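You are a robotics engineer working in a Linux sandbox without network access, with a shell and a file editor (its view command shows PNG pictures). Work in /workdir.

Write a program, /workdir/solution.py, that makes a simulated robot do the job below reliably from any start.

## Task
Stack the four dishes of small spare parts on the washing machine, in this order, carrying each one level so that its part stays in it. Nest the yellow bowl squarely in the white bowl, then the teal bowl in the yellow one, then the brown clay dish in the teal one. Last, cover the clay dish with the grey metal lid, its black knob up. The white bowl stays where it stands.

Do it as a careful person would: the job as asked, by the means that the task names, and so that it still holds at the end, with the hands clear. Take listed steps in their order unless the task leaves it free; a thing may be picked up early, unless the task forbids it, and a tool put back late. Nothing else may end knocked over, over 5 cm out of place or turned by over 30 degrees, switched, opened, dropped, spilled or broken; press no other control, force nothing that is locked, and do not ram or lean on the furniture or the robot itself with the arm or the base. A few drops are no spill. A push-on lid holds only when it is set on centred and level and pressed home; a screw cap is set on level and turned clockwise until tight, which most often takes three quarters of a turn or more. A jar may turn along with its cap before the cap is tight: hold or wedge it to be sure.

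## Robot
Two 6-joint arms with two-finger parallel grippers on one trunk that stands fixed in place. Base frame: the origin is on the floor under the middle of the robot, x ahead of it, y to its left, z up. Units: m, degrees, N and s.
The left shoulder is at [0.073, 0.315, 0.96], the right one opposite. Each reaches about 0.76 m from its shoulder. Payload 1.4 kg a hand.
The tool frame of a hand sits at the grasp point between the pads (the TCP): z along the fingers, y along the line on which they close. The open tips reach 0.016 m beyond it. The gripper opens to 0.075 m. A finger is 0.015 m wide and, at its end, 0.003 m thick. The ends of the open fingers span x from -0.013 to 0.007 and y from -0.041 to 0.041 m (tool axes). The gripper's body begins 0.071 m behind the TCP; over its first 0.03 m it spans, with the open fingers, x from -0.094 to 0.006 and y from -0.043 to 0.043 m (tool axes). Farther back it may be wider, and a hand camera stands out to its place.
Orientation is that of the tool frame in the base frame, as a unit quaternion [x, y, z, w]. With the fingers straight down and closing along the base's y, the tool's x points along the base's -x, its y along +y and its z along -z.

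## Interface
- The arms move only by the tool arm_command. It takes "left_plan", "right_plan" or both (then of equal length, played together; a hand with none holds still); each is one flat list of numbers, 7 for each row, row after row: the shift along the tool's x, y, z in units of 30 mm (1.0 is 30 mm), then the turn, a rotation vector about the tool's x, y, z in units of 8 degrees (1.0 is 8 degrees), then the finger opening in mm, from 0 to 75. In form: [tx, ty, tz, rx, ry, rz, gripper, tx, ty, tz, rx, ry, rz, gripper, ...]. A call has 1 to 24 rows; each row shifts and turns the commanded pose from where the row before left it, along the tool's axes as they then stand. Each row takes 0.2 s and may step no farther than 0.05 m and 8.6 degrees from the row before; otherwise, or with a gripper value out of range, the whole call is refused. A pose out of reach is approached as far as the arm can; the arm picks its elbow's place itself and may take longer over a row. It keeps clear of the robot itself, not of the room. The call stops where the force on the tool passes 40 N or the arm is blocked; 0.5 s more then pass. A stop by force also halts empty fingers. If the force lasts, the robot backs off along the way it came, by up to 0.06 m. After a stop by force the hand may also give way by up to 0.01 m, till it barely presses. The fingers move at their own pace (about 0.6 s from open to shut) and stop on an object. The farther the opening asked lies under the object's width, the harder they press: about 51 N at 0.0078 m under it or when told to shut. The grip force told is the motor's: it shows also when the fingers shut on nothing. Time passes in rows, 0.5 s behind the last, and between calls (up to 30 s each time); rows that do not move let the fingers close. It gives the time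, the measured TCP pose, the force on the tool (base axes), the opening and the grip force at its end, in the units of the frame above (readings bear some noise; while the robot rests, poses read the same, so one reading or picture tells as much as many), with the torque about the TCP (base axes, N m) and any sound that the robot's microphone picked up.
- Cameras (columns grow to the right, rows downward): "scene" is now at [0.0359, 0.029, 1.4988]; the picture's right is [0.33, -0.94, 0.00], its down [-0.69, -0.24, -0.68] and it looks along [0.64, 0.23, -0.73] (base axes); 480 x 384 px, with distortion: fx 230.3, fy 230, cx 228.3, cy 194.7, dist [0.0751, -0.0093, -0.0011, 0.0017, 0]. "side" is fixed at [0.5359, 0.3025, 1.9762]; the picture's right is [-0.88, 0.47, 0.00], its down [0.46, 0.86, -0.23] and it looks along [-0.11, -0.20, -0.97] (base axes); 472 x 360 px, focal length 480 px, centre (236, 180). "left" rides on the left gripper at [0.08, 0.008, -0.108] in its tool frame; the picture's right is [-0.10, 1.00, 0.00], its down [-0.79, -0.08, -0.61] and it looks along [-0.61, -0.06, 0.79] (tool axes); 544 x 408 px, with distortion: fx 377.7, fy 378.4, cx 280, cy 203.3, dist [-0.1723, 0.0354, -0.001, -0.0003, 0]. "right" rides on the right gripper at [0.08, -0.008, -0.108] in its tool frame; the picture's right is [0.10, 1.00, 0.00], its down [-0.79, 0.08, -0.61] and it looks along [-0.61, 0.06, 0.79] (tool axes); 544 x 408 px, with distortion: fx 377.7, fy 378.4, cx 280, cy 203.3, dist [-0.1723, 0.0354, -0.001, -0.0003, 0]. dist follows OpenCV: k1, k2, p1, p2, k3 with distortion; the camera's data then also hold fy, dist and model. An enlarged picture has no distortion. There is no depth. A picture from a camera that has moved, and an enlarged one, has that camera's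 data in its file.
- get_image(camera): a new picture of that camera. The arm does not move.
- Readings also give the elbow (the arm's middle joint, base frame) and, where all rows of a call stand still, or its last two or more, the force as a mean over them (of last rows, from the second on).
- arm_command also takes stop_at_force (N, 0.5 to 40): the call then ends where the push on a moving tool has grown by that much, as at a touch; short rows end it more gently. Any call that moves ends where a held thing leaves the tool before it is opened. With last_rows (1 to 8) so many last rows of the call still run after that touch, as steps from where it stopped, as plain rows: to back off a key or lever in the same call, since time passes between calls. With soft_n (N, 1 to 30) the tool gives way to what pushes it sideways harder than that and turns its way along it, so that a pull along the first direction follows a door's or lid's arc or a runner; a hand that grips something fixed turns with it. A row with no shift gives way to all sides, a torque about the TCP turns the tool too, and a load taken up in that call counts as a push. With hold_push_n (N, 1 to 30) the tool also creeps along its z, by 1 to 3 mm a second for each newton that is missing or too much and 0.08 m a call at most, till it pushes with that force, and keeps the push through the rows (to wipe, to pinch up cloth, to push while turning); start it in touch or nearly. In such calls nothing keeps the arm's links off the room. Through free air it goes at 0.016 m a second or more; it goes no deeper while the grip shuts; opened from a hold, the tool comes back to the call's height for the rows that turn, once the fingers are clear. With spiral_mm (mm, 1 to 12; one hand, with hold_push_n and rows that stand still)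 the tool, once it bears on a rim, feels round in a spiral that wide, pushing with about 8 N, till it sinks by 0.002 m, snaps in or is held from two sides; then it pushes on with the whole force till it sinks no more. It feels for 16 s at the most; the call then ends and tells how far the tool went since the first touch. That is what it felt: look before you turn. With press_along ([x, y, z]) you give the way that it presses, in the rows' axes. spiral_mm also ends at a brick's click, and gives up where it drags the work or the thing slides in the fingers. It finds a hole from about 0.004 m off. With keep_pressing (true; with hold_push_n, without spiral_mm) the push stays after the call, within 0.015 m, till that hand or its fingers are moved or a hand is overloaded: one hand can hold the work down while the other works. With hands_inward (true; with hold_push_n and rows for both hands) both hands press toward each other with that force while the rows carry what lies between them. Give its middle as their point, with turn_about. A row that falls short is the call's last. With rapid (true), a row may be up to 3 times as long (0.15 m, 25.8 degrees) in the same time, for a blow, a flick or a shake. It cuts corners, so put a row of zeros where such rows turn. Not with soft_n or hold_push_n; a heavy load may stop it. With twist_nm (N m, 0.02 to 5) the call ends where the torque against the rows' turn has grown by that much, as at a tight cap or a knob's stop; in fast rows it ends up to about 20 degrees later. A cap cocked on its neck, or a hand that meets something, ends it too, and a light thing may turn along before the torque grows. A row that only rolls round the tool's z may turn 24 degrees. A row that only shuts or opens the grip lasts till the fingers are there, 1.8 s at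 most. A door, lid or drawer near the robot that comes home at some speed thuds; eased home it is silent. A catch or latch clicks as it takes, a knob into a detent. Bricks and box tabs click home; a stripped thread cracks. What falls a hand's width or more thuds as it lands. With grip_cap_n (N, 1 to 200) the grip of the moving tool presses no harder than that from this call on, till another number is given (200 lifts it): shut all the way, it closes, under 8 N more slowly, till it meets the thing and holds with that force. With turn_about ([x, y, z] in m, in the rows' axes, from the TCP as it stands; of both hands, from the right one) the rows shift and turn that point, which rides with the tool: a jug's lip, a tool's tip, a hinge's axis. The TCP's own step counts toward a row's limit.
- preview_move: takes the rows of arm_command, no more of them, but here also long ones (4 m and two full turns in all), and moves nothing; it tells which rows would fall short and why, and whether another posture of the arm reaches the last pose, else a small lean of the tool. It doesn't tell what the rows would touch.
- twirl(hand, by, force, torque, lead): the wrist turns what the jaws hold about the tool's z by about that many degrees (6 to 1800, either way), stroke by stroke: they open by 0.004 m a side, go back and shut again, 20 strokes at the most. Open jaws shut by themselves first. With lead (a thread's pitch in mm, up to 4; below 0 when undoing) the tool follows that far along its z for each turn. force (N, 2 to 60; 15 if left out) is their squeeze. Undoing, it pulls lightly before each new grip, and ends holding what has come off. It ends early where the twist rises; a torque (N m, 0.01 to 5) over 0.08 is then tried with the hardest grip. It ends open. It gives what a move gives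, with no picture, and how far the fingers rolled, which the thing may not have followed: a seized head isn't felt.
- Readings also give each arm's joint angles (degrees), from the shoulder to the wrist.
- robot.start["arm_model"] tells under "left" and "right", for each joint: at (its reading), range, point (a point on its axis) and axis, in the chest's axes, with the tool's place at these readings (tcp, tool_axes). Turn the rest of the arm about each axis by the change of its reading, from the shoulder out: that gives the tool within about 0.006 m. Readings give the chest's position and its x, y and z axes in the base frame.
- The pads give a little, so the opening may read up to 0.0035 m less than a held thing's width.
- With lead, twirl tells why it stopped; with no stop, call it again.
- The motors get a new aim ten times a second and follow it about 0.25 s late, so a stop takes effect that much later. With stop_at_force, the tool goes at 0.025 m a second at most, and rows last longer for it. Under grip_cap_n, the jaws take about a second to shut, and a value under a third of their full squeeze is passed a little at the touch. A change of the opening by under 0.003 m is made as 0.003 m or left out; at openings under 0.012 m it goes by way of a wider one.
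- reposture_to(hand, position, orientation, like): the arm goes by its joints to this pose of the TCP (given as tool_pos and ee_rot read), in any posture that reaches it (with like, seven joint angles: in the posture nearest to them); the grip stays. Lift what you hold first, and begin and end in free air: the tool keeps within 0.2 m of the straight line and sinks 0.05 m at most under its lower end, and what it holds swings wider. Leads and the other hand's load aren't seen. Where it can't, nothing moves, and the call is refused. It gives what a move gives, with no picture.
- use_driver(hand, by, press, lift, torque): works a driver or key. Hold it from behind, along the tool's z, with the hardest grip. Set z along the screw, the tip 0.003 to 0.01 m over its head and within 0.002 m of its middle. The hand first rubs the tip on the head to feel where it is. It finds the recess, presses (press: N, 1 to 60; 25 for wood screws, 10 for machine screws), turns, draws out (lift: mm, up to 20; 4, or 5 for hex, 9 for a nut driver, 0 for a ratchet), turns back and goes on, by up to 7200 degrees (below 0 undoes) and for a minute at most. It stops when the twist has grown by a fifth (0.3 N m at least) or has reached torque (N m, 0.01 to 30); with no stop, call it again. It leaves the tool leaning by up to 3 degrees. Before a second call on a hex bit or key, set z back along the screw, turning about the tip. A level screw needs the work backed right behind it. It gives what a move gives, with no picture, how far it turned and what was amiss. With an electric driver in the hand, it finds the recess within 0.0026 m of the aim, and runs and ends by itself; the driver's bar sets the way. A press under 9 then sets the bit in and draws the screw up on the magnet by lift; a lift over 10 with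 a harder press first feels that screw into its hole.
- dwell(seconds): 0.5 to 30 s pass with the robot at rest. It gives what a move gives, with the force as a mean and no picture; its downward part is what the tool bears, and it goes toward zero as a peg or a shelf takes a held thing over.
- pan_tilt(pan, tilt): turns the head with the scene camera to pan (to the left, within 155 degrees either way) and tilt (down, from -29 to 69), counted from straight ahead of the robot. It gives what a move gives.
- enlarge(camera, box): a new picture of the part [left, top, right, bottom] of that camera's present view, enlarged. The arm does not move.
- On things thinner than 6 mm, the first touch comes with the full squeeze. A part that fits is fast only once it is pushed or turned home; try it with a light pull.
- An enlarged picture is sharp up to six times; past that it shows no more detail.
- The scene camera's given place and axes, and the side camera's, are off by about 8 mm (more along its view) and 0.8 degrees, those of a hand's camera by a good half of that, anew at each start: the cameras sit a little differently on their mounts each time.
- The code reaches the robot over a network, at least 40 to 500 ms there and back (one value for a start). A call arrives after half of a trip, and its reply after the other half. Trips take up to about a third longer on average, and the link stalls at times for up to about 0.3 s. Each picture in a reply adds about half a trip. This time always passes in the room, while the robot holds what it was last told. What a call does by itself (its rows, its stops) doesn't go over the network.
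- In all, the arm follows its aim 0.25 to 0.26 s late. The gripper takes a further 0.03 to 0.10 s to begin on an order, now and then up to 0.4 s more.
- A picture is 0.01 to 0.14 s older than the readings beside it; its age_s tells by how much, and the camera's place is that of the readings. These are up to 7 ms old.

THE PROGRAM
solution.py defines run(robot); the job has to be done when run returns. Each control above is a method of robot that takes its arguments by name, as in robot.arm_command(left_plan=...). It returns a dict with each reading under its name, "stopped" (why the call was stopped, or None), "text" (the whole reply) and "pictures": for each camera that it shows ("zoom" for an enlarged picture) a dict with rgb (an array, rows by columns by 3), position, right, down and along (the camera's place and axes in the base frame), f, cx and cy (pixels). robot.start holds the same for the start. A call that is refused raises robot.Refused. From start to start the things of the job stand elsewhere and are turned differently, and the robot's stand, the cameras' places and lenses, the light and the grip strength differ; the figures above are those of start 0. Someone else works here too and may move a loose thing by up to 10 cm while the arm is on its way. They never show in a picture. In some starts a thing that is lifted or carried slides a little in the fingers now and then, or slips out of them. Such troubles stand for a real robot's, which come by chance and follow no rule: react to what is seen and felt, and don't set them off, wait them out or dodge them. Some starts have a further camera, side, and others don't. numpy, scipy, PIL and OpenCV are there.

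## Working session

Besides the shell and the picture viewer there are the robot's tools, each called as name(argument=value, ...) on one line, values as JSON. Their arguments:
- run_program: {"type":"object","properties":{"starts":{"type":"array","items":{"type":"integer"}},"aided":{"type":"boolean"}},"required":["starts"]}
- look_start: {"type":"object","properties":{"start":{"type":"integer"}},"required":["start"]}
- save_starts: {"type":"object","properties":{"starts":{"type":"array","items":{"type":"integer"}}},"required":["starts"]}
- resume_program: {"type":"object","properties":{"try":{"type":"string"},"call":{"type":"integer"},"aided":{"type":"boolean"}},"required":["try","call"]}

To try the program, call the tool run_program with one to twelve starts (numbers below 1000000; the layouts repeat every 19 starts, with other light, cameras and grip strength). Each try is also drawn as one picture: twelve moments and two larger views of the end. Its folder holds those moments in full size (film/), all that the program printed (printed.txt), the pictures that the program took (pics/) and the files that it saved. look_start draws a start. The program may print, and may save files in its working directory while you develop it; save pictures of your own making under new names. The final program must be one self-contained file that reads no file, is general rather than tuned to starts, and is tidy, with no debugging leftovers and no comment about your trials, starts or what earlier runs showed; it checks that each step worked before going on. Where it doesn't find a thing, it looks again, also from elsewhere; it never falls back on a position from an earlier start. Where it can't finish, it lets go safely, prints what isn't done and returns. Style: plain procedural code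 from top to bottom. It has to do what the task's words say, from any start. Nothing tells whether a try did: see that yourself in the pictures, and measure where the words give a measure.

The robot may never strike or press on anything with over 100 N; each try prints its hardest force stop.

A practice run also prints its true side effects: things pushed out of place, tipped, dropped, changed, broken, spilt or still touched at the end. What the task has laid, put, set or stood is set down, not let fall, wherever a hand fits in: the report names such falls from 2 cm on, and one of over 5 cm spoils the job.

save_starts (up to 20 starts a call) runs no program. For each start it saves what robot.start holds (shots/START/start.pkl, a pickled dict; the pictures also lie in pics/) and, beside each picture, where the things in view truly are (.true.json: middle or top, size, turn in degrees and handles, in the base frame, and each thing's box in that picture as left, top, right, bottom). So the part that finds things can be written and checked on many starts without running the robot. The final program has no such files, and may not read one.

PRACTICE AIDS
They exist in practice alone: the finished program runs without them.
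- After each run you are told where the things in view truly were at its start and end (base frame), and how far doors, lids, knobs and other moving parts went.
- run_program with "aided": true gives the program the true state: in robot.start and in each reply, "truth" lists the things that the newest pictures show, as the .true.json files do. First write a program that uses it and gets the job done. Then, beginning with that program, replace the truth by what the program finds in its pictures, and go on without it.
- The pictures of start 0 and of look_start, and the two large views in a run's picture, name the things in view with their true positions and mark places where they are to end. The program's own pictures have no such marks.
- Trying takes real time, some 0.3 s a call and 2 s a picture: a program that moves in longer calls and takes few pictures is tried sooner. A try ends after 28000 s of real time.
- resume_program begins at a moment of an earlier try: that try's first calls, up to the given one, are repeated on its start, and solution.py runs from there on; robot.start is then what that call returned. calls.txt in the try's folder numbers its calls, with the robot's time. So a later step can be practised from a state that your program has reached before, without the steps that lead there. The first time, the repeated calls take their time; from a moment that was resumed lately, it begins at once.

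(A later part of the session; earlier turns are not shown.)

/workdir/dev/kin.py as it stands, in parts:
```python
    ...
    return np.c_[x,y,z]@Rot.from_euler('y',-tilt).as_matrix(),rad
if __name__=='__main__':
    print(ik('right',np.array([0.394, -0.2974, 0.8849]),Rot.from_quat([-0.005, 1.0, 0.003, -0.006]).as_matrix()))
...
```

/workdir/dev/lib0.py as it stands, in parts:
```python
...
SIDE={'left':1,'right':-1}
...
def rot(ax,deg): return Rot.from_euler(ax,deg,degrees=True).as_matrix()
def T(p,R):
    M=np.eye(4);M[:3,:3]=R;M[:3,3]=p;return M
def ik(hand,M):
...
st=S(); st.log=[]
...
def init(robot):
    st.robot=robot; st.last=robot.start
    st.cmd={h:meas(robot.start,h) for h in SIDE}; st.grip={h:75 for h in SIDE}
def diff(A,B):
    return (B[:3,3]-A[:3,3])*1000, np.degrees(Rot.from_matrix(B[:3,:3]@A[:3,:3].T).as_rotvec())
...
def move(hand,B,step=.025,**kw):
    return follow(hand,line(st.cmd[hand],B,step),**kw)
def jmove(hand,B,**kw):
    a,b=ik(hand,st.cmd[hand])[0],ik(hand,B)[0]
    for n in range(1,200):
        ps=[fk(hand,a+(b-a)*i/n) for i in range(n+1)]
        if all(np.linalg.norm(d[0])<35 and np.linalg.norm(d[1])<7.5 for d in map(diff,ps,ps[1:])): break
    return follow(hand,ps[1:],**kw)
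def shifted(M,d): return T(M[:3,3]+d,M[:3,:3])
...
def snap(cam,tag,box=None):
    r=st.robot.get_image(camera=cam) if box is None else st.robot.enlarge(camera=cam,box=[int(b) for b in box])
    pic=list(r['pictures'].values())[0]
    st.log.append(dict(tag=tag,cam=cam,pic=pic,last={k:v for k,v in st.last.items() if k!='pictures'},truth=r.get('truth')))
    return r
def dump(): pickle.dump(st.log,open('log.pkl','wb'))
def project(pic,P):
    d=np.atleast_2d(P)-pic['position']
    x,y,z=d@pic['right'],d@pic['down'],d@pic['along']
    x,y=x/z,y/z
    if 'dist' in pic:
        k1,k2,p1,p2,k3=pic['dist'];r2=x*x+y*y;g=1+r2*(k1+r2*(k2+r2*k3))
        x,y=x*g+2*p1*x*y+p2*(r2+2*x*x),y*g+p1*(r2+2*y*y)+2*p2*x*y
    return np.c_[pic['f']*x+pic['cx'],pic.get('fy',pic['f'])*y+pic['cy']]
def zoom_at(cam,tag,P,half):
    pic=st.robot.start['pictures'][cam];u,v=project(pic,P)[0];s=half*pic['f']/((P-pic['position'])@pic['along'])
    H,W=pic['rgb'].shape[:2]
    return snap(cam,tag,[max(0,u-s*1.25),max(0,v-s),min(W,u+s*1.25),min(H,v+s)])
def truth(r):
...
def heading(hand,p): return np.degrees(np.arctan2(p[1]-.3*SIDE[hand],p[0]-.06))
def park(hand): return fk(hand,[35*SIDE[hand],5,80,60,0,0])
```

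run_program(starts=[0], aided=true)

```text
start 0: the program ran to its end; ended at 53 s after 54 calls; force stops 0; side effects: none; picture: runs/003_start0/film.png
truly, at the start (base frame, m): plastic bowl middle [0.45, 0.314, 0.883], turned 90.0 degrees; breakfast bowl top [0.51, 0.114, 0.855], turned 90.0 degrees; plastic bowl middle [0.63, -0.076, 0.883], turned 90.0 degrees; mill bowl top [0.45, 0.314, 0.855], turned 90.0 degrees; clay bowl middle [0.63, 0.294, 0.878], turned 90.0 degrees; fruit bowl top [0.63, -0.076, 0.855], turned 90.0 degrees; pot lid middle [0.45, -0.096, 0.873], turned 90.0 degrees; tumble dryer power button middle [0.334, 0.62, 0.76], slid to -0.0 (shut 0.0, open 0.002); tumble dryer start button middle [0.334, 0.515, 0.76], slid to -0.0 (shut 0.0, open 0.002); clothes peg middle [0.416, 0.624, 0.855], turned 53.0 degrees; arm of a yellow peg middle [0.426, 0.619, 0.855], turned to -0.0 degrees (shut 0.0, open 22.0); clothes peg middle [0.433, 0.52, 0.855], turned 121.0 degrees; arm of a red peg middle [0.441, 0.527, 0.855], turned to -0.0 degrees (shut 0.0, open 22.0); clothes peg middle [0.456, 0.58, 0.855], turned 113.0 degrees; arm of a blue peg middle [0.465, 0.586, 0.855], turned to -0.0 degrees (shut 0.0, open 22.0); arm of a pink peg middle [0.415, 0.732, 0.855], turned to -0.0 degrees (shut 0.0, open 22.0)
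truly, at the end (base frame, m): plastic bowl middle [0.45, 0.314, 0.883], turned 90.0 degrees; breakfast bowl top [0.51, 0.114, 0.855], turned 90.0 degrees; plastic bowl middle [0.63, -0.076, 0.883], turned 90.0 degrees; mill bowl top [0.45, 0.314, 0.855], turned 90.0 degrees; clay bowl middle [0.63, 0.294, 0.878], turned 90.0 degrees; fruit bowl top [0.63, -0.076, 0.855], turned 90.0 degrees; pot lid middle [0.45, -0.096, 0.873], turned 90.0 degrees; clothes peg middle [0.433, 0.52, 0.855], turned 121.0 degrees; arm of a red peg middle [0.441, 0.527, 0.855], turned to -0.0 degrees (shut 0.0, open 22.0); clothes peg middle [0.456, 0.58, 0.855], turned 113.0 degrees; arm of a blue peg middle [0.465, 0.586, 0.855], turned to -0.0 degrees (shut 0.0, open 22.0); arm of a yellow peg middle [0.426, 0.619, 0.855], turned to -0.0 degrees (shut 0.0, open 22.0); clothes peg middle [0.416, 0.624, 0.855], turned 53.0 degrees; arm of a green peg middle [0.521, 0.571, 0.855], turned to -0.0 degrees (shut 0.0, open 22.0); arm of a yellow peg middle [0.532, 0.521, 0.855], turned to -0.0 degrees (shut 0.0, open 22.0); clothes peg middle [0.529, 0.532, 0.855], turned 4.0 degrees
truly, parts that move: tumble dryer power button slides from 0 (shut) to 2 (open) mm: -0 at the start, -0 to -0 on the way, -0 at the end; tumble dryer start button slides from 0 (shut) to 2 (open) mm: -0 at the start, -0 to -0 on the way, -0 at the end; arm of a yellow peg turns from 0 (shut) to 22 (open) degrees: -0 at the start, -0 to -0 on the way, -0 at the end; arm of a red peg turns from 0 (shut) to 22 (open) degrees: -0 at the start, -0 to -0 on the way, -0 at the end; arm of a blue peg turns from 0 (shut) to 22 (open) degrees: -0 at the start, -0 to -0 on the way, -0 at the end; arm of a pink peg turns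 from 0 (shut) to 22 (open) degrees: -0 at the start, -0 to -0 on the way, -0 at the end; washing machine start button slides from 0 (shut) to 2 (open) mm: -0 at the start, -0 to -0 on the way, -0 at the end; arm of a green peg turns from 0 (shut) to 22 (open) degrees: -0 at the start, -0 to -0 on the way, -0 at the end
7, 2.5] w 0.0749 0.0 q [-6.6, -22.4, 0.0, 128.6, 38.5, 67.2, -46.6]
(array([  1.8873, -15.1737, 132.7165,  25.2868, -19.8908,  42.4645]), np.float64(0.25386084699029937))
yellow2 left t 16.5 err mm [1.  0.6 3.2] deg [-0.  -0.6 -0.2] F [-0.8, 2.1, 3.1] w 0.0749 0.1 q [-2.1, -15.6, 0.0, 132.5, 25.4, 69.8, -42.8]
(array([  8.6858,  27.9513,  65.2165,  52.8794, -25.4015,  50.7987]), np.float64(0.05114882329919407))
clay0 left t 23.9 err mm [-4.   1.9  2.2] deg [0.1 0.1 0.6] F [-7.0, -1.3, -3.3] w 0.0749 0.1 q [-8.9, 26.9, 0.0, 66.3, 52.8, 64.9, -50.5]
(array([  1.7906,  16.9525,  91.3011,  35.3498, -21.4253,  44.6576]), np.float64(0.1136787975414863))
clay1 left t 25.3 err mm [-0.6  1.6 -5.2] deg [-0.2  0.6 -0.1] F [4.3, 0.3, -0.1] w 0.0749 0.1 q [-2.1, 17.4, 0.0, 91.5, 35.3, 68.2, -45.0]
(array([ -0.6996,  24.0821,  90.2557,  28.5126, -19.9343,  42.5256]), np.float64(0.11074846204697864))
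clay2 left t 26.4 err mm [-5.4  1.3 -1.3] deg [-0.2  0.3 -0.2] F [-6.7, 0.1, -2.3] w 0.0749 0.0 q [0.5, 23.3, 0.0, 91.5, 28.5, 69.7, -42.8]
(array([ 12.9908,  41.3483,  43.6448,  60.7328,  24.9384, -50.0433]), np.float64(0.017446237610643844))
teal0 right t 34.8 err mm [-1.1 -2.   2.1] deg [-0.2 -0.  -0.3] F [5.3, -0.3, 3.0] w 0.0749 0.1 q [12.9, 40.9, 0.0, 44.0, 60.8, 65.3, -49.9]
(array([ 19.2937,  26.6745,  77.8109,  39.0446,  21.2867, -44.456 ]), np.float64(0.0785189248925427))
teal1 right t 36.2 err mm [ 1.1  0.3 -3.3] deg [0.  0.2 0.3] F [8.6, 1.1, 2.4] w 0.0749 0.0 q [19.2, 27.2, 0.0, 77.8, 38.9, 68.4, -44.8]
(array([ 21.5416,  33.8464,  75.4967,  33.5098,  19.9397, -42.5331]), np.float64(0.07308338571806428))
teal2 right t 37.3 err mm [-5.4 -2.1  0. ] deg [-0.2  0.5  0.3] F [-5.9, -3.0, -1.0] w 0.0749 0.1 q [21.5, 32.9, 0.0, 76.7, 33.8, 69.8, -42.9]
(array([-33.9345,   8.5766,  90.8278,  47.5332,  26.6099, -52.8292]), np.float64(0.11234787236098803))
white0 left t 46.0 err mm [-2.   1.   2.5] deg [-0.2 -0.1 -0.5] F [-0.9, 0.5, -1.0] w 0.0749 0.1 q [33.8, 7.9, 0.0, 91.1, 47.6, 116.1, 52.4]
(array([-25.4936,  -1.0164, 111.844 ,  32.9812,  21.8059, -45.215 ]), np.float64(0.17772248172269578))
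white1 left t 47.5 err mm [-0.7 -1.2 -2.9] deg [0.3 0.6 0.1] F [3.4, -2.8, 1.6] w 0.0749 0.1 q [25.8, -0.4, 0.0, 111.6, 33.3, 112.1, 45.5]
(array([-22.3367,   6.4285, 112.8831,  23.5319,  19.92  , -42.5054]), np.float64(0.18126852159528462))
white2 left t 48.7 err mm [ 0.1 -1.   4.2] deg [-0.2 -0.7  0.1] F [-0.6, -0.8, 2.7] w 0.0749 0.1 q [22.6, 6.0, 0.0, 112.7, 23.7, 110.2, 42.7]
```

```bash
cd /workdir; ls runs/003_start0; head -24 runs/003_start0/printed.txt; cat > dev/show.py <<'E'
import sys,pickle,cv2,numpy as np,fnmatch
log=pickle.load(open(sys.argv[1],'rb')); cols=int(sys.argv[2]); pats=sys.argv[3:]
ims=[]
for e in log:
    n=e['cam']+':'+e['tag']
    if any(fnmatch.fnmatch(n,p) for p in pats):
        im=np.ascontiguousarray(e['pic']['rgb'][:,:,::-1]); cv2.putText(im,n,(4,14),0,.5,(0,0,255),1); ims.append(im)
w=max(i.shape[1] for i in ims);h=max(i.shape[0] for i in ims)
W=np.zeros((h*((len(ims)+cols-1)//cols),w*cols,3),np.uint8)
for i,im in enumerate(ims): W[h*(i//cols):h*(i//cols)+im.shape[0],w*(i%cols):w*(i%cols)+im.shape[1]]=im
cv2.imwrite('/workdir/pics/m.png',W);print(W.shape)
E
python3 dev/show.py runs/003_start0/log.pkl 3 'left:*' 'right:*'
```

```text
calls.txt
film
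film.png
log.pkl
pics
printed.txt
solution.py
[[-0.671  -0.5736  0.4698  0.3743]
 [-0.4698  0.8192  0.329   0.52  ]
 [-0.5736  0.     -0.8192  1.082 ]
 [ 0.      0.      0.      1.    ]] [[-0.671   0.5736  0.4698  0.3743]
 [ 0.4698  0.8192 -0.329  -0.52  ]
 [-0.5736  0.     -0.8192  1.082 ]
 [ 0.      0.      0.      1.    ]]
up left t 1.4 err mm [ 0.4 -1.6 -4.9] deg [-0.5  0.5 -0.1] F [-3.3, -3.3, -3.8] w 0.0749 0.1 q [-48.5, 24.4, 0.0, 74.2, 81.5, 90.5, -48.3]
park left t 3.3 err mm [-1.1  1.5 -2.6] deg [-0.3  0.6 -0.3] F [5.3, 3.8, 5.6] w 0.0749 0.1 q [-35.3, 5.4, 0.0, 79.9, 60.3, 89.8, -0.5]
still left t 4.3 err mm [-1.   1.7 -2.8] deg [-0.3  0.6 -0.3] F [2.4, 2.7, 1.7] w 0.0749 0.0 q [-35.3, 5.4, 0.0, 80.0, 60.2, 89.8, -0.5]
still left t 5.2 err mm [-1.   1.6 -2.8] deg [-0.3  0.6 -0.3] F [2.2, 1.4, 2.0] w 0.0749 0.0 q [-35.3, 5.4, 0.0, 80.0, 60.2, 89.8, -0.5]
up right t 6.6 err mm [-0.7 -0.1 -6.7] deg [0.1 0.9 0. ] F [-0.4, -0.7, -1.8] w 0.0749 0.1 q [0.3, 25.2, 0.0, 74.3, 82.1, 89.6, -0.3]
park right t 8.8 err mm [ 0.1  0.3 -2.8] deg [ 0.4  0.5 -0.1] F [4.9, -2.6, 5.0] w 0.0749 0.1 q [-34.9, 5.3, 0.0, 80.1, 60.1, 90.1, 0.1]
still right t 9.7 err mm [ 0.1  0.2 -2.9] deg [ 0.4  0.5 -0.1] F [2.5, -1.5, 1.8] w 0.0749 0.0 q [-34.9, 5.3, 0.0, 80.1, 60.1, 90.1, 0.1]
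still right t 10.7 err mm [ 0.   0.2 -2.9] deg [ 0.4  0.5 -0.1] F [2.8, -1.2, 1.6] w 0.0749 0.1 q [-34.9, 5.3, 0.0, 80.1, 60.1, 90.1, 0.1]
(array([ 17.8222, -11.4171, 110.0044,  50.2626, -28.8904,  56.9341]), np.float64(0.17151332650682094))
yellow0 left t 14.0 err mm [-1.2  2.8 -1.5] deg [0.1 0.7 0.6] F [3.3, 2.7, 1.8] w 0.0749 0.1 q [-18.2, -11.0, 0.0, 109.7, 50.8, 61.4, -56.9]
(array([  6.4711, -22.8222, 128.8688,  38.2178, -22.6155,  46.4203]), np.float64(0.23909726375610446))
yellow1 left t 15.4 err mm [ 0.4 -0.2 -0.4] deg [-0.2  0.3 -0.2] F [2.9, 2.7, 2.5] w 0.0749 0.0 q [-6.6, -22.4, 0.0, 128.6, 38.5, 67.2, -46.6]
(array([  1.8873, -15.1737, 132.7165,  25.2868, -19.8908,  42.4645]), np.float64(0.25386084699029937))
yellow2 left t 16.5 err mm [1.  0.6 3.2] deg [-0.  -0.6 -0.2] F [-0.8, 2.1, 3.1] w 0.0749 0.1 q [-2.1, -15.6, 0.0, 132.5, 25.4, 69.8, -42.8]
(array([  8.6858,  27.9513,  65.2165,  52.8794, -25.4015,  50.7987]), np.float64(0.05114882329919407))
clay0 left t 23.9 err mm [-4.   1.9  2.2] deg [0.1 0.1 0.6] F [-7.0, -1.3, -3.3] w 0.0749 0.1 q [-8.9, 26.9, 0.0, 66.3, 52.8, 64.9, -50.5]
(array([  1.7906,  16.9525,  91.3011,  35.3498, -21.4253,  44.6576]), np.float64(0.1136787975414863))
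(1632, 1632, 3)
```

View /workdir/pics/m.png

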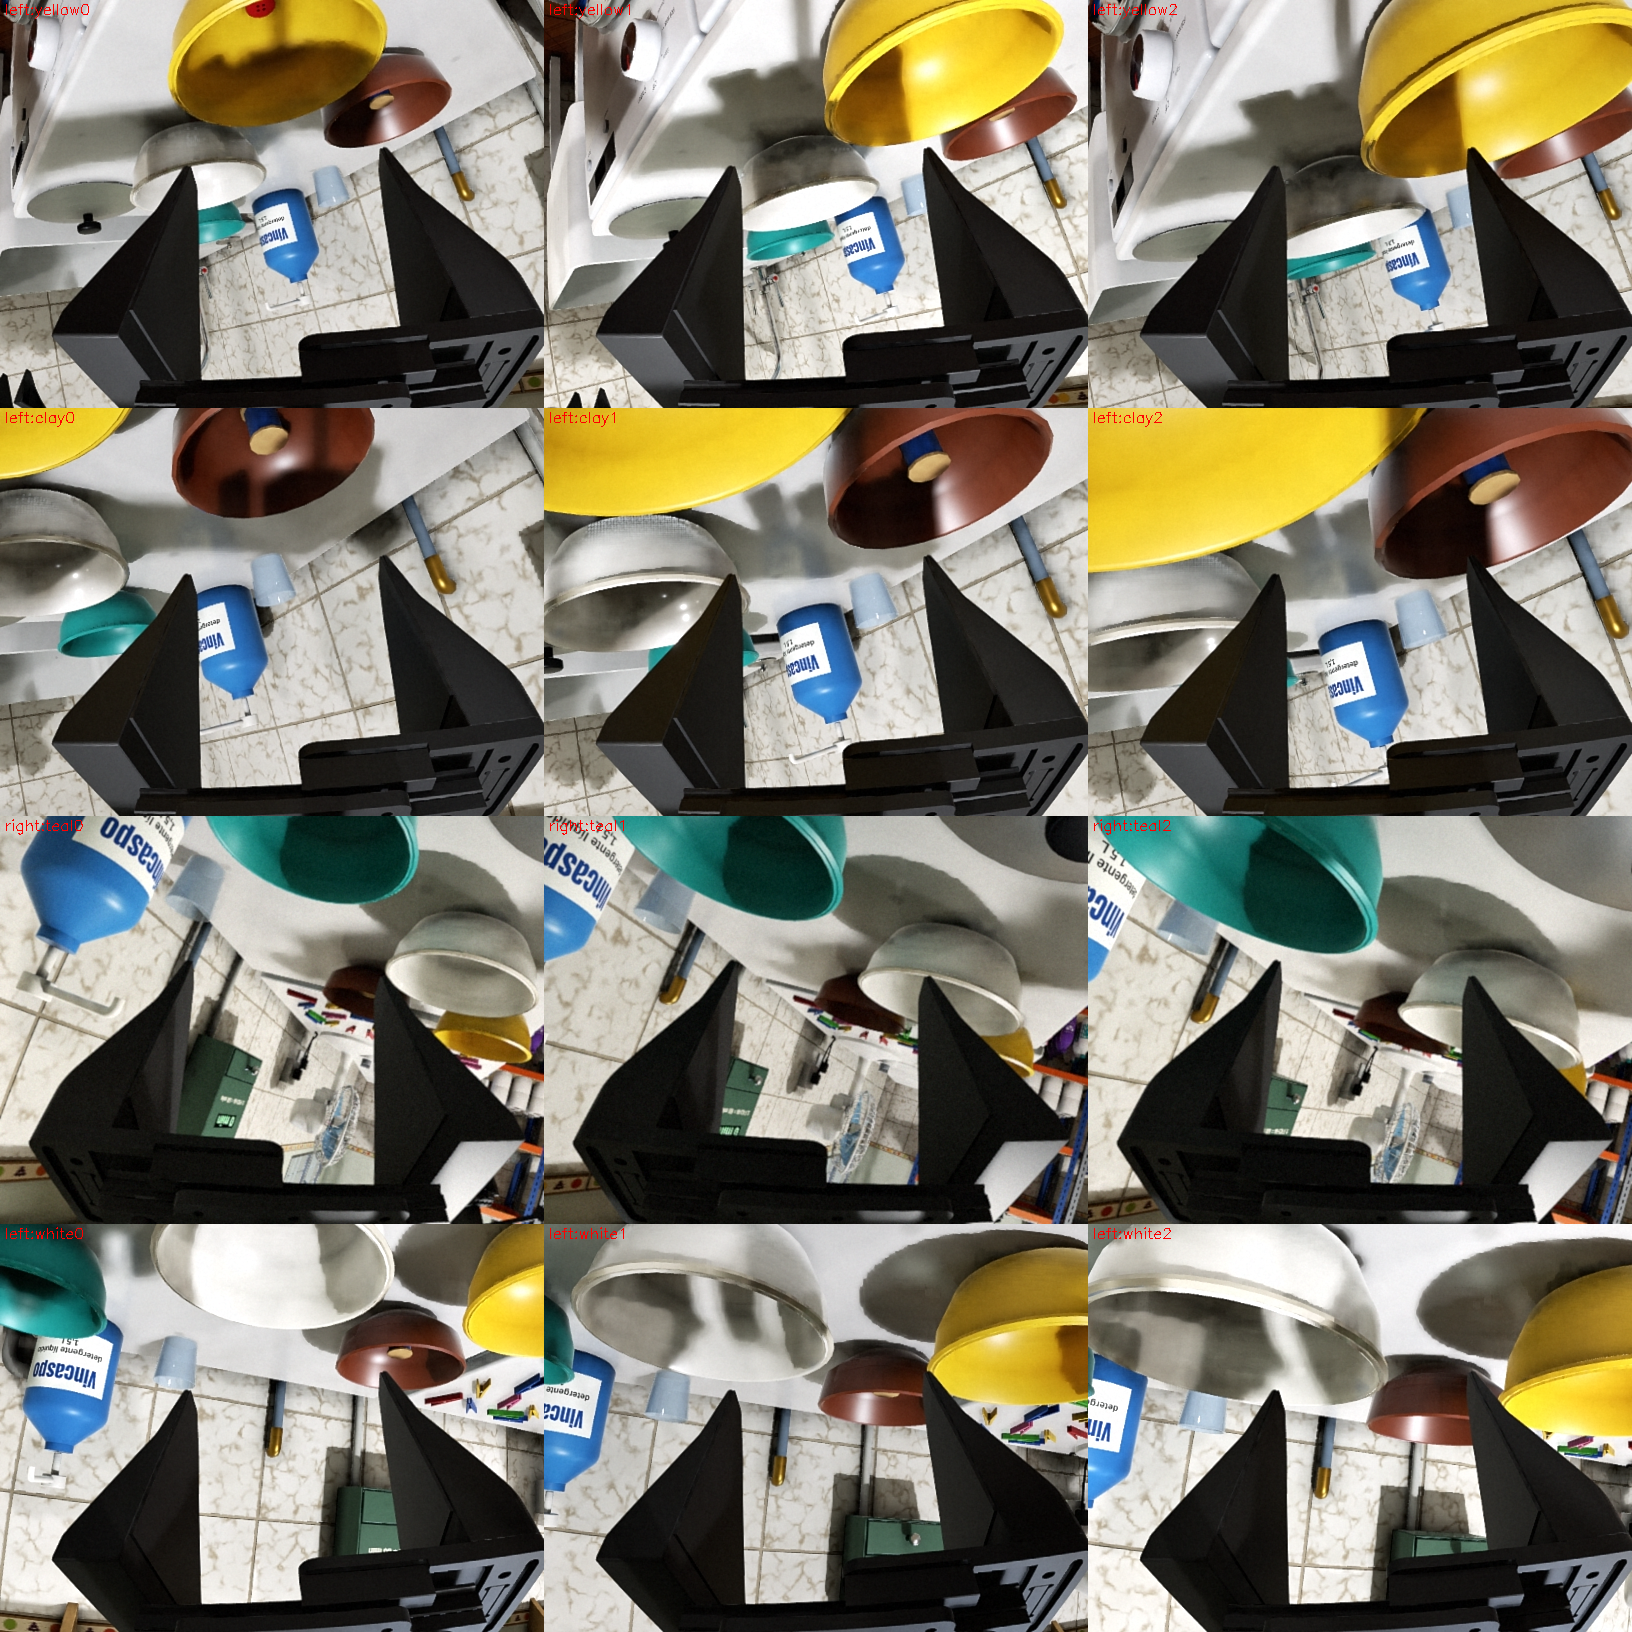

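```bash
cd /workdir; python3 dev/show.py runs/003_start0/log.pkl 3 'scene:hand*' 'side:*' 'scene:parked'
```

```text
(1152, 1440, 3)
```

View /workdir/pics/m.png

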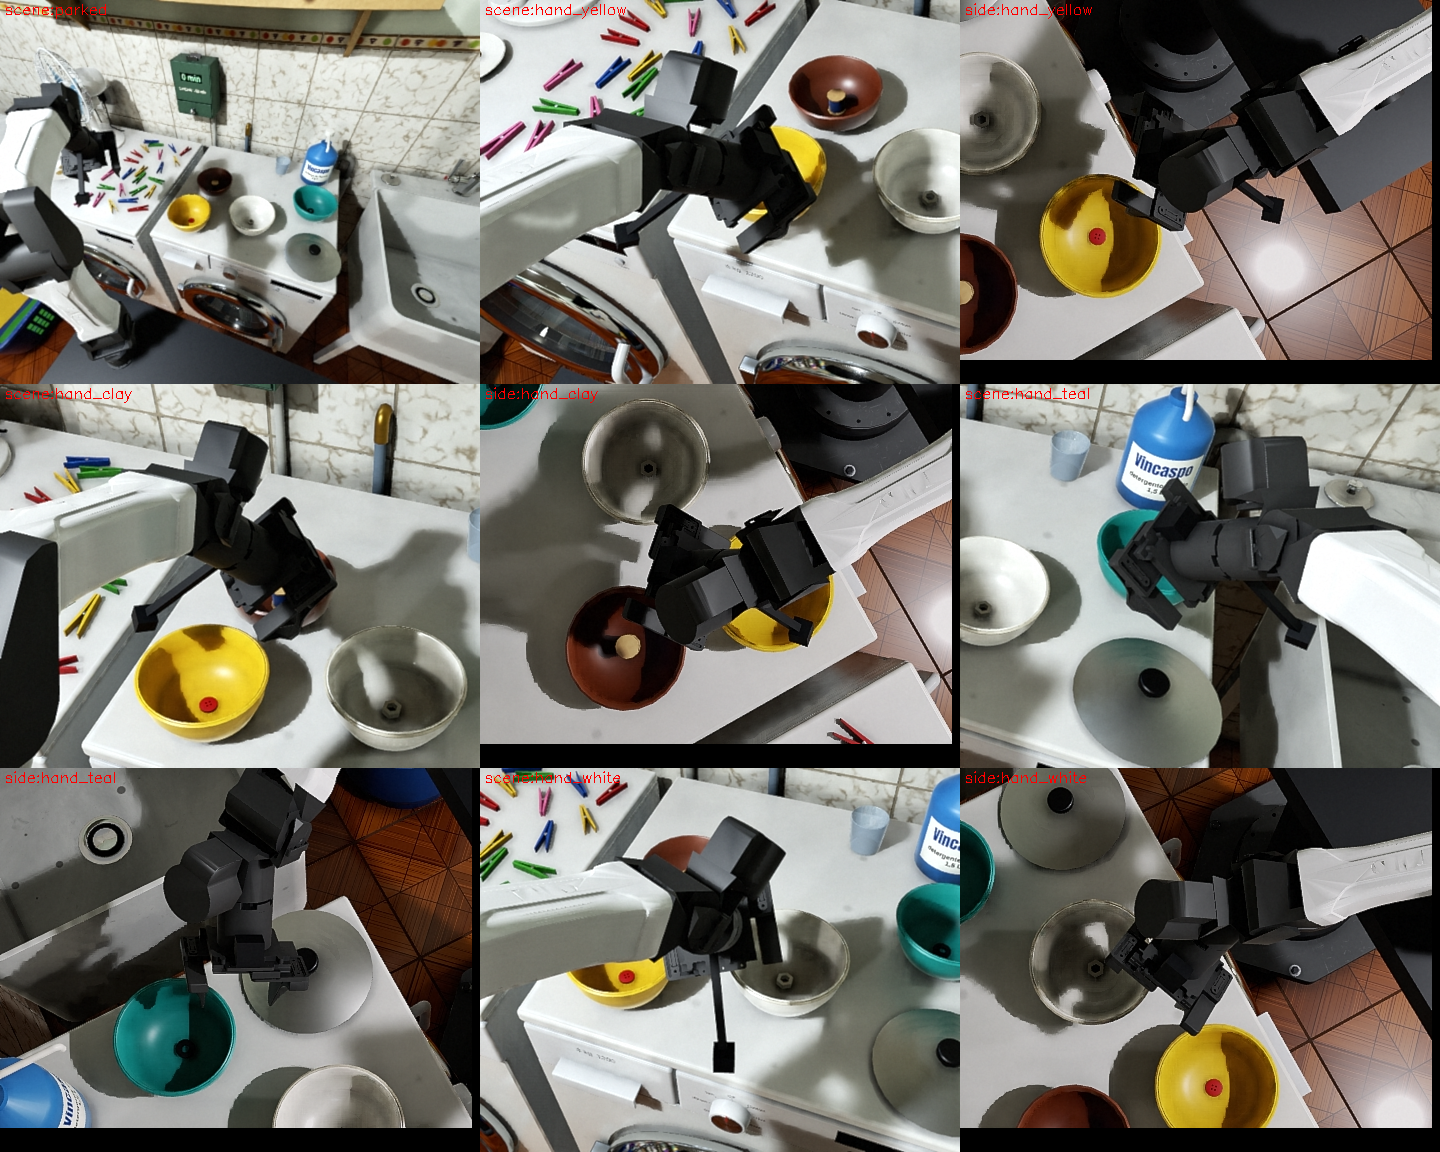

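```bash
cd /workdir; cat > dev/geo1.py <<'E'
exec(open('dev/lib0.py').read())
import cv2,json
from scipy.ndimage import map_coordinates
from scipy.optimize import least_squares
def load(n):
    p={k:np.array(v) if isinstance(v,list) else v for k,v in json.load(open(n+'.json')).items()}
    p['rgb']=cv2.imread(n+'.png')[:,:,::-1];return p
def back(pic,uv,z):
    d=pic['along']+np.outer((uv[:,0]-pic['cx'])/pic['f'],pic['right'])+np.outer((uv[:,1]-pic['cy'])/pic['f'],pic['down'])
    return pic['position']+d*((z-pic['position'][2])/d[:,2])[:,None]
tr=dict(yellow=(.45,.314,.914),clay=(.63,.294,.904),white=(.51,.114,.918),teal=(.63,-.076,.914),lid=(.45,-.096,.853))
c0=dict(yellow=(240,178,141),clay=(231,186,137),white=(254,169,143),teal=(225,190,139),lid=(228,185,139))
out=[]
for i,n in enumerate(tr):
    pic=load('runs/002_start0/pics/%03d_zoom'%(7+i))
    C=back(pic,np.array([c0[n][:2]],float),tr[n][2])[0]
    R=.083 if n=='lid' else .07
    a=np.radians(np.arange(0,360,2));u=np.c_[np.cos(a),np.sin(a),0*a]
    for it in range(3):
        rs=R+np.arange(-.006,.006,.0001)/(1 if it==0 else 2)
        P=C+rs[None,:,None]*u[:,None,:];uv=project(pic,P.reshape(-1,3))
        im=np.stack([map_coordinates(cv2.GaussianBlur(pic['rgb'][:,:,k].astype(float),(0,0),.7),uv.T[::-1],order=1) for k in range(3)],-1).reshape(len(a),len(rs),3)
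        g=np.linalg.norm(np.gradient(im,axis=1),axis=2);r=rs[g.argmax(1)]
        E=C+r[:,None]*u
        s=least_squares(lambda x:np.hypot(E[:,0]-x[0],E[:,1]-x[1])-x[2],[C[0],C[1],R],loss='cauchy',f_scale=.0005)
        C[:2]=s.x[:2];R=s.x[2]
    print(n,C,C-tr[n],R,np.median(abs(s.fun)))
    rs=np.arange(.055,.09,.00015);P=C+rs[:,None,None]*u[None];uv=project(pic,P.reshape(-1,3)).reshape(len(rs),len(a),2).astype(np.float32)
    out.append(cv2.resize(cv2.remap(np.ascontiguousarray(pic['rgb'][:,:,::-1]),uv[...,0],uv[...,1],cv2.INTER_LINEAR),None,fx=4,fy=1))
cv2.imwrite('pics/m.png',np.vstack(out))
E
python3 dev/geo1.py
```

```text
yellow [0.4521 0.3065 0.914 ] [ 0.0021 -0.0075  0.    ] 0.07179849022173569 0.0005358591305273247
clay [0.6303 0.2864 0.904 ] [ 0.0003 -0.0076 -0.    ] 0.06852587946631637 0.00046593016847750607
white [0.5123 0.106  0.918 ] [ 0.0023 -0.008   0.    ] 0.07222396653811367 0.000503959769533685
teal [ 0.6311 -0.086   0.914 ] [ 0.0011 -0.01    0.    ] 0.06981463608210813 0.0006191070445643806
lid [ 0.453  -0.1044  0.853 ] [ 0.003  -0.0084  0.    ] 0.08291708374486878 0.000215436992077149
```

View /workdir/pics/m.png

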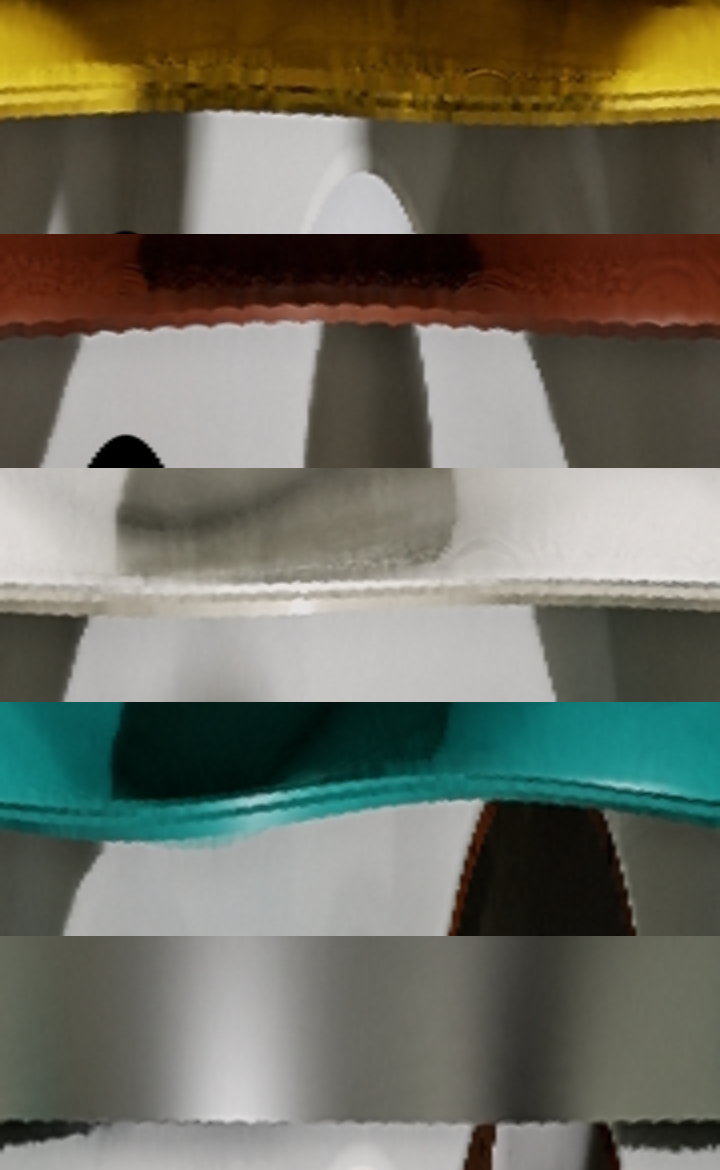

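```bash
cd /workdir; cat > dev/geo2.py <<'E'
exec(open('dev/lib0.py').read())
import cv2,json
from scipy.ndimage import map_coordinates
from scipy.optimize import least_squares
from scipy.interpolate import PchipInterpolator
def member(name,c):
    R,G,B=c[...,0],c[...,1],c[...,2];m=c.max(-1)+12
    if name=='yellow': return np.clip(((G-B)/m-.2)/.15,0,1)*(R>G*.9)
    if name=='teal': return np.clip(((np.minimum(G,B*1.2)-R)/m-.15)/.15,0,1)
    if name=='clay': return np.clip(((R-np.maximum(G,B))/m-.12)/.15,0,1)*((G-B)/m<.25)
    return None
A=np.radians(np.arange(0,360,2.))
def cloud(prof): return np.concatenate([np.c_[r*np.cos(A),r*np.sin(A),z+0*A] for r,z in prof])
def outline(pic,prof,M,n=160):
    P=cloud(prof)@M[:3,:3].T+M[:3,3]
    flat={k:v for k,v in pic.items() if k!='dist'}
    uv=project(flat,P);idx=cv2.convexHull(uv.astype(np.float32),returnPoints=False)[:,0]
    idx=np.r_[idx,idx[0]];s=np.r_[0,np.cumsum(np.linalg.norm(np.diff(uv[idx],axis=0),axis=1))]
    t=np.arange(n)*s[-1]/n;k=np.searchsorted(s,t,'right')-1;f=((t-s[k])/(s[k+1]-s[k]))[:,None]
    return idx[k],idx[k+1],f
def pts(pic,prof,M,o):
    C=cloud(prof);return project(pic,(C[o[0]]*(1-o[2])+C[o[1]]*o[2])@M[:3,:3].T+M[:3,3])
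def edges(pic,name,uv,reach):
    t=np.roll(uv,-1,0)-np.roll(uv,1,0);n=np.c_[t[:,1],-t[:,0]];n/=np.linalg.norm(n,axis=1)[:,None]
    n*=np.sign(((uv-uv.mean(0))*n).sum())
    s=np.arange(-reach-3,reach+3.01,.5);q=(uv[:,None]+s[None,:,None]*n[:,None]).astype(np.float32)
    c=cv2.remap(cv2.GaussianBlur(pic['rgb'].astype(np.float32),(0,0),.8),q[...,0],q[...,1],cv2.INTER_LINEAR,borderMode=cv2.BORDER_REPLICATE)
    g=np.linalg.norm(c[:,7:-5]-c[:,5:-7],axis=2);m=member(name,c)
    sc=g*np.clip(m[:,:-12]-m[:,12:],0,1) if m is not None else np.minimum(g,8+g*.1)*np.exp(-(s[6:-6]/reach)**2)
    k=sc[:,1:-1].argmax(1)+1;i=np.arange(len(k));a,b,d=g[i,k-1],g[i,k],g[i,k+1]
    off=s[6:-6][k]+.5*np.clip((a-d)/(2*np.minimum(a-2*b+d,-1e-3)),-1,1)
    e=uv+n*off[:,None];H,W=pic['rgb'].shape[:2]
    ok=(sc[i,k]>3)&(e[:,0]>3)&(e[:,1]>3)&(e[:,0]<W-4)&(e[:,1]<H-4)&(c[i,k+12].max(1)>45)
    return e,n,ok
def mv(M,x): return T(M[:3,3]+x[:3],Rot.from_rotvec([x[3],x[4],0]).as_matrix()@M[:3,:3])
def track(pic,name,prof,M,reaches=(30,20,12,8,5,3),sig=.1):
    M0=M
    for reach in reaches:
        o=outline(pic,prof,M);e,n,ok=edges(pic,name,pts(pic,prof,M,o),reach)
        f=lambda x:np.r_[((pts(pic,prof,mv(M,x),o)-e)*n).sum(1)[ok],(mv(M,x)[:2,2]-M0[:2,2])/sig*reach/3]
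        s=least_squares(f,np.zeros(5),loss='cauchy',f_scale=max(reach/5,.6),x_scale=[1,1,1,10,10]);M=mv(M,s.x)
    return M,(o,e,n,ok),s.fun[:-2]
def draw(pic,prof,M,d):
    im=cv2.resize(np.ascontiguousarray(pic['rgb'][:,:,::-1]),None,fx=1,fy=1)
    for p in pts(pic,prof,M,d[0]): cv2.circle(im,tuple(int(v) for v in np.round(p)),0,(0,0,255),-1)
    for p in d[1][d[3]]: cv2.circle(im,tuple(int(v) for v in np.round(p)),0,(0,255,0),-1)
    return im
def grid(ims,cols,name='/workdir/pics/m.png'):
    w=max(i.shape[1] for i in ims);h=max(i.shape[0] for i in ims)
    W=np.zeros((h*((len(ims)+cols-1)//cols),w*cols,3),np.uint8)
    for i,im in enumerate(ims): W[h*(i//cols):h*(i//cols)+im.shape[0],w*(i%cols):w*(i%cols)+im.shape[1]]=im
    cv2.imwrite(name,W)
if __name__=='__main__':
    log=pickle.load(open('runs/003_start0/log.pkl','rb'))
    prof=np.array([(.070,.068),(.072,.066),(.072,.063),(.067,.045),(.061,.03),(.052,.017),(.04,.006),(.03,0)])
    clay=np.array([(.067,.056),(.069,.054),(.068,.04),(.06,.022),(.045,.008),(.03,0)])
    ims=[]
    for e in log:
        for n in ('yellow','teal','clay'):
            if e['tag'] in ('z_'+n,n+'1',n+'2'):
                o=truth(e);p=clay if n=='clay' else prof
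                M,d,res=track(e['pic'],n,p,T(o[n],np.eye(3)),(60,40,30,20,12,8,5,3))
                print(e['tag'],((M[:3,3]+M[:3,2]*.06-o[n]-[0,0,.06])*1000).round(1),np.degrees(M[:2,2]).round(1),len(res),np.median(abs(res)))
                ims.append(draw(e['pic'],p,M,d))
    grid(ims,3)
E
python3 dev/geo2.py
```

```text
z_yellow [-1.1 -1.8 -8.5] [0.1 0.2] 153 0.3364797840637659
z_clay [ 11.2   7.7 -19.2] [1.1 1.2] 115 0.4252827633241314
z_teal [-1.3  4.6 -6.1] [-1.2  0.1] 145 0.34416226984576176
yellow1 [ 2.7 -2.6  5.4] [-1.1  0.7] 103 0.22118738707282856
yellow2 [ 2.5 -3.2  3.5] [-1.1  0.9] 76 0.1347023668350515
clay1 [ 8.9 -4.2  6.9] [-0.4  1.5] 100 0.30640154251584045
clay2 [ 6.1 -5.2  5.2] [-1.4  1.1] 75 0.2976377662582766
teal1 [ -4.4  -4.9 -25.5] [4.9 1.8] 76 0.20385482544896963
teal2 [ -1.9  -3.4 -24.1] [4.5 1.7] 84 0.17492973560785324
```

View /workdir/pics/m.png

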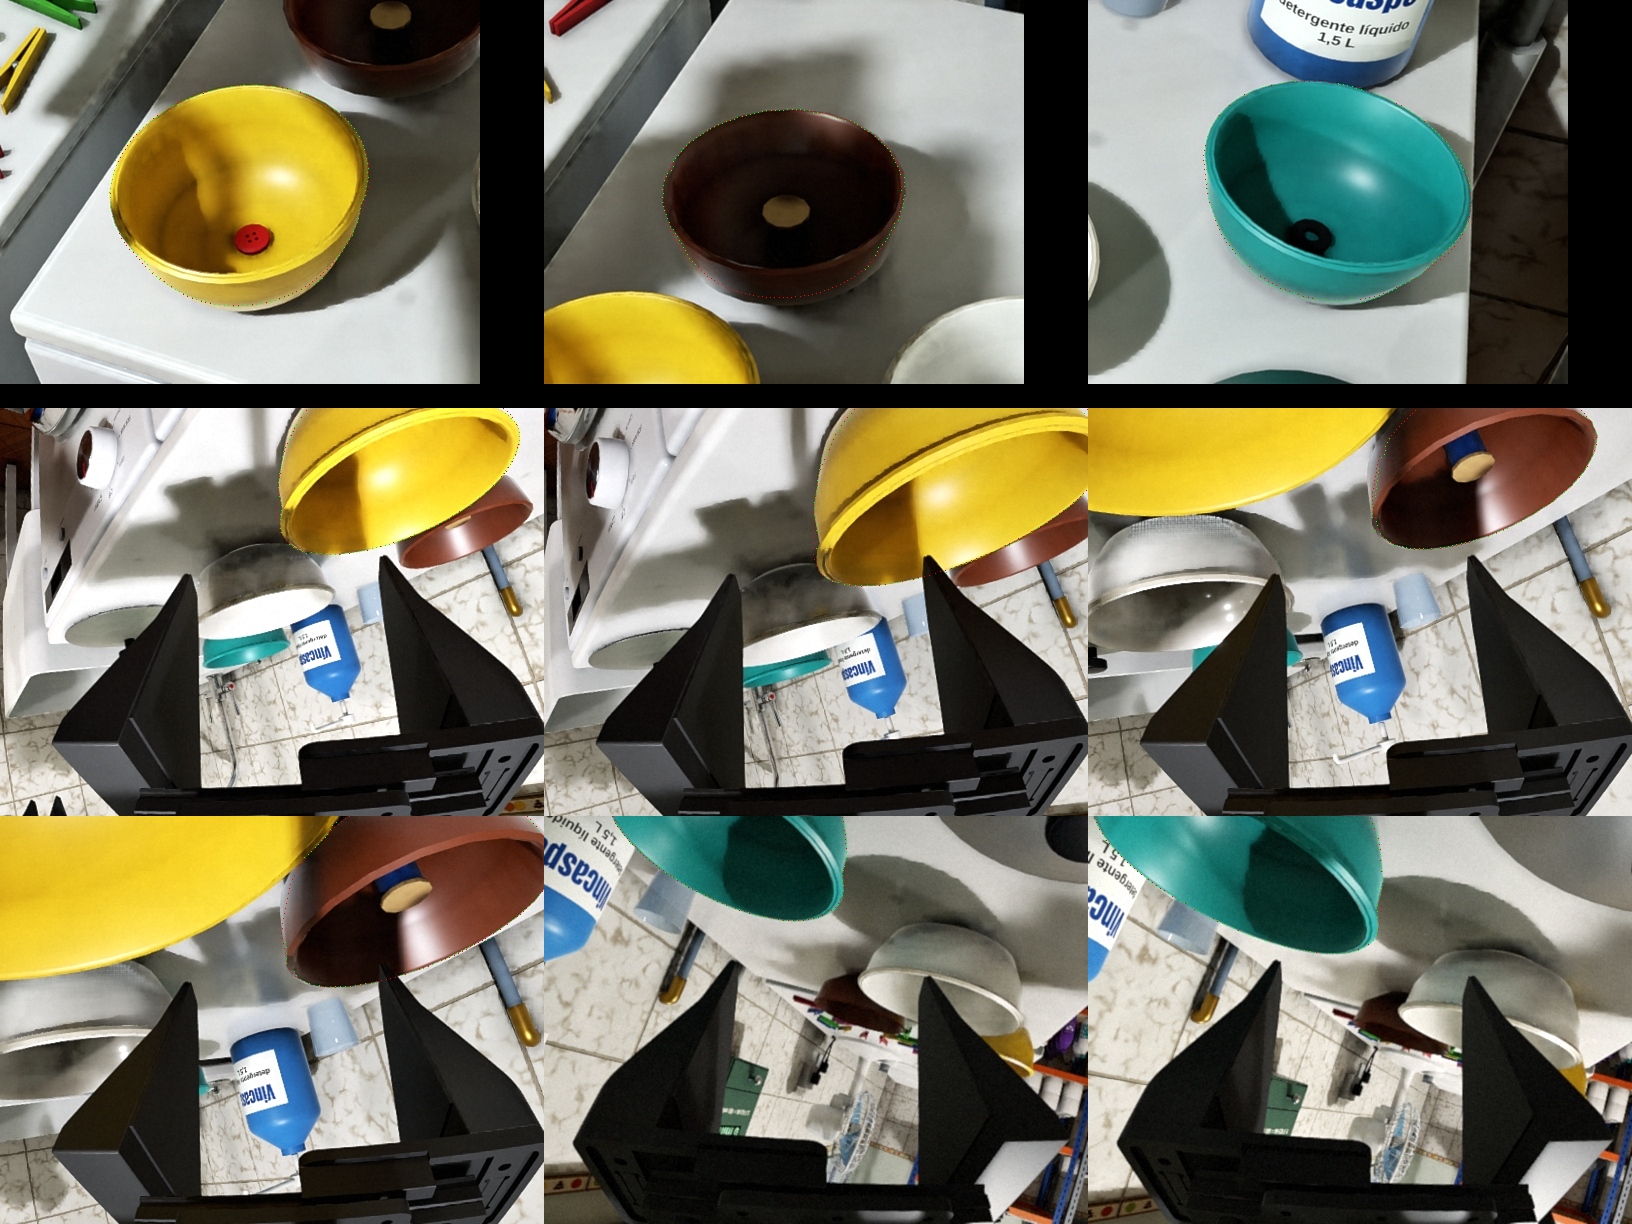

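```bash
cd /workdir; cat > dev/e2.py <<'E'
def hzoom(h,tag,P,half):
    pic=snap(h,tag)['pictures'][h];u,v=project(pic,P)[0];s=half*pic['f']/((P-pic['position'])@pic['along'])
    H,W=pic['rgb'].shape[:2]
    return snap(h,'z'+tag,[max(0,u-s*1.33),max(0,v-s),min(W,u+s*1.33),min(H,v+s)])
def run(robot):
    init(robot);o=truth(robot.start)
    for h in SIDE:
        move(h,shifted(st.cmd[h],[0,0,.1]))
        jmove(h,park(h))
    for n in o: zoom_at('scene','z_'+n,o[n]+[0,0,.04],.11)
    for h,n,back,z,pitch,dh in (('left','yellow',.17,.90,48,0),('left','yellow',.15,.95,25,0),('left','yellow',.10,.99,8,0),('left','clay',.15,.96,38,0),('left','white',.17,.90,48,0),('left','white',.15,.95,25,0),('left','white',.10,.99,12,0),
          ('right','lid',.17,.87,55,0),('right','lid',.15,.92,30,0),('right','lid',.10,.97,8,0),('right','teal',.15,.93,42,0),('right','teal',.12,.97,25,0),('right','white',.2,.92,48,0)):
        c=o[n];a=heading(h,c)+dh;R=rot('z',a)@rot('y',180-pitch)
        P=T(np.r_[c[:2]-back*rot('z',a)[:2,0],z],R)
        if st.cmd[h][2,3]>1.05: 
            other='left' if h=='right' else 'right'
            move(other,shifted(st.cmd[other],[-.03,0,.04]));jmove(other,park(other))
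        print(n,ik(h,P))
        up=shifted(st.cmd[h],[0,0,max(0,.98-st.cmd[h][2,3])]);move(h,up)
        jmove(h,shifted(P,[0,0,max(0,.98-z)]));move(h,P)
        hzoom(h,n+'_%d'%pitch,c+[0,0,.04],.10)
    dump()
E
cat dev/lib0.py dev/e2.py > solution.py
```

```text
(no output)
```

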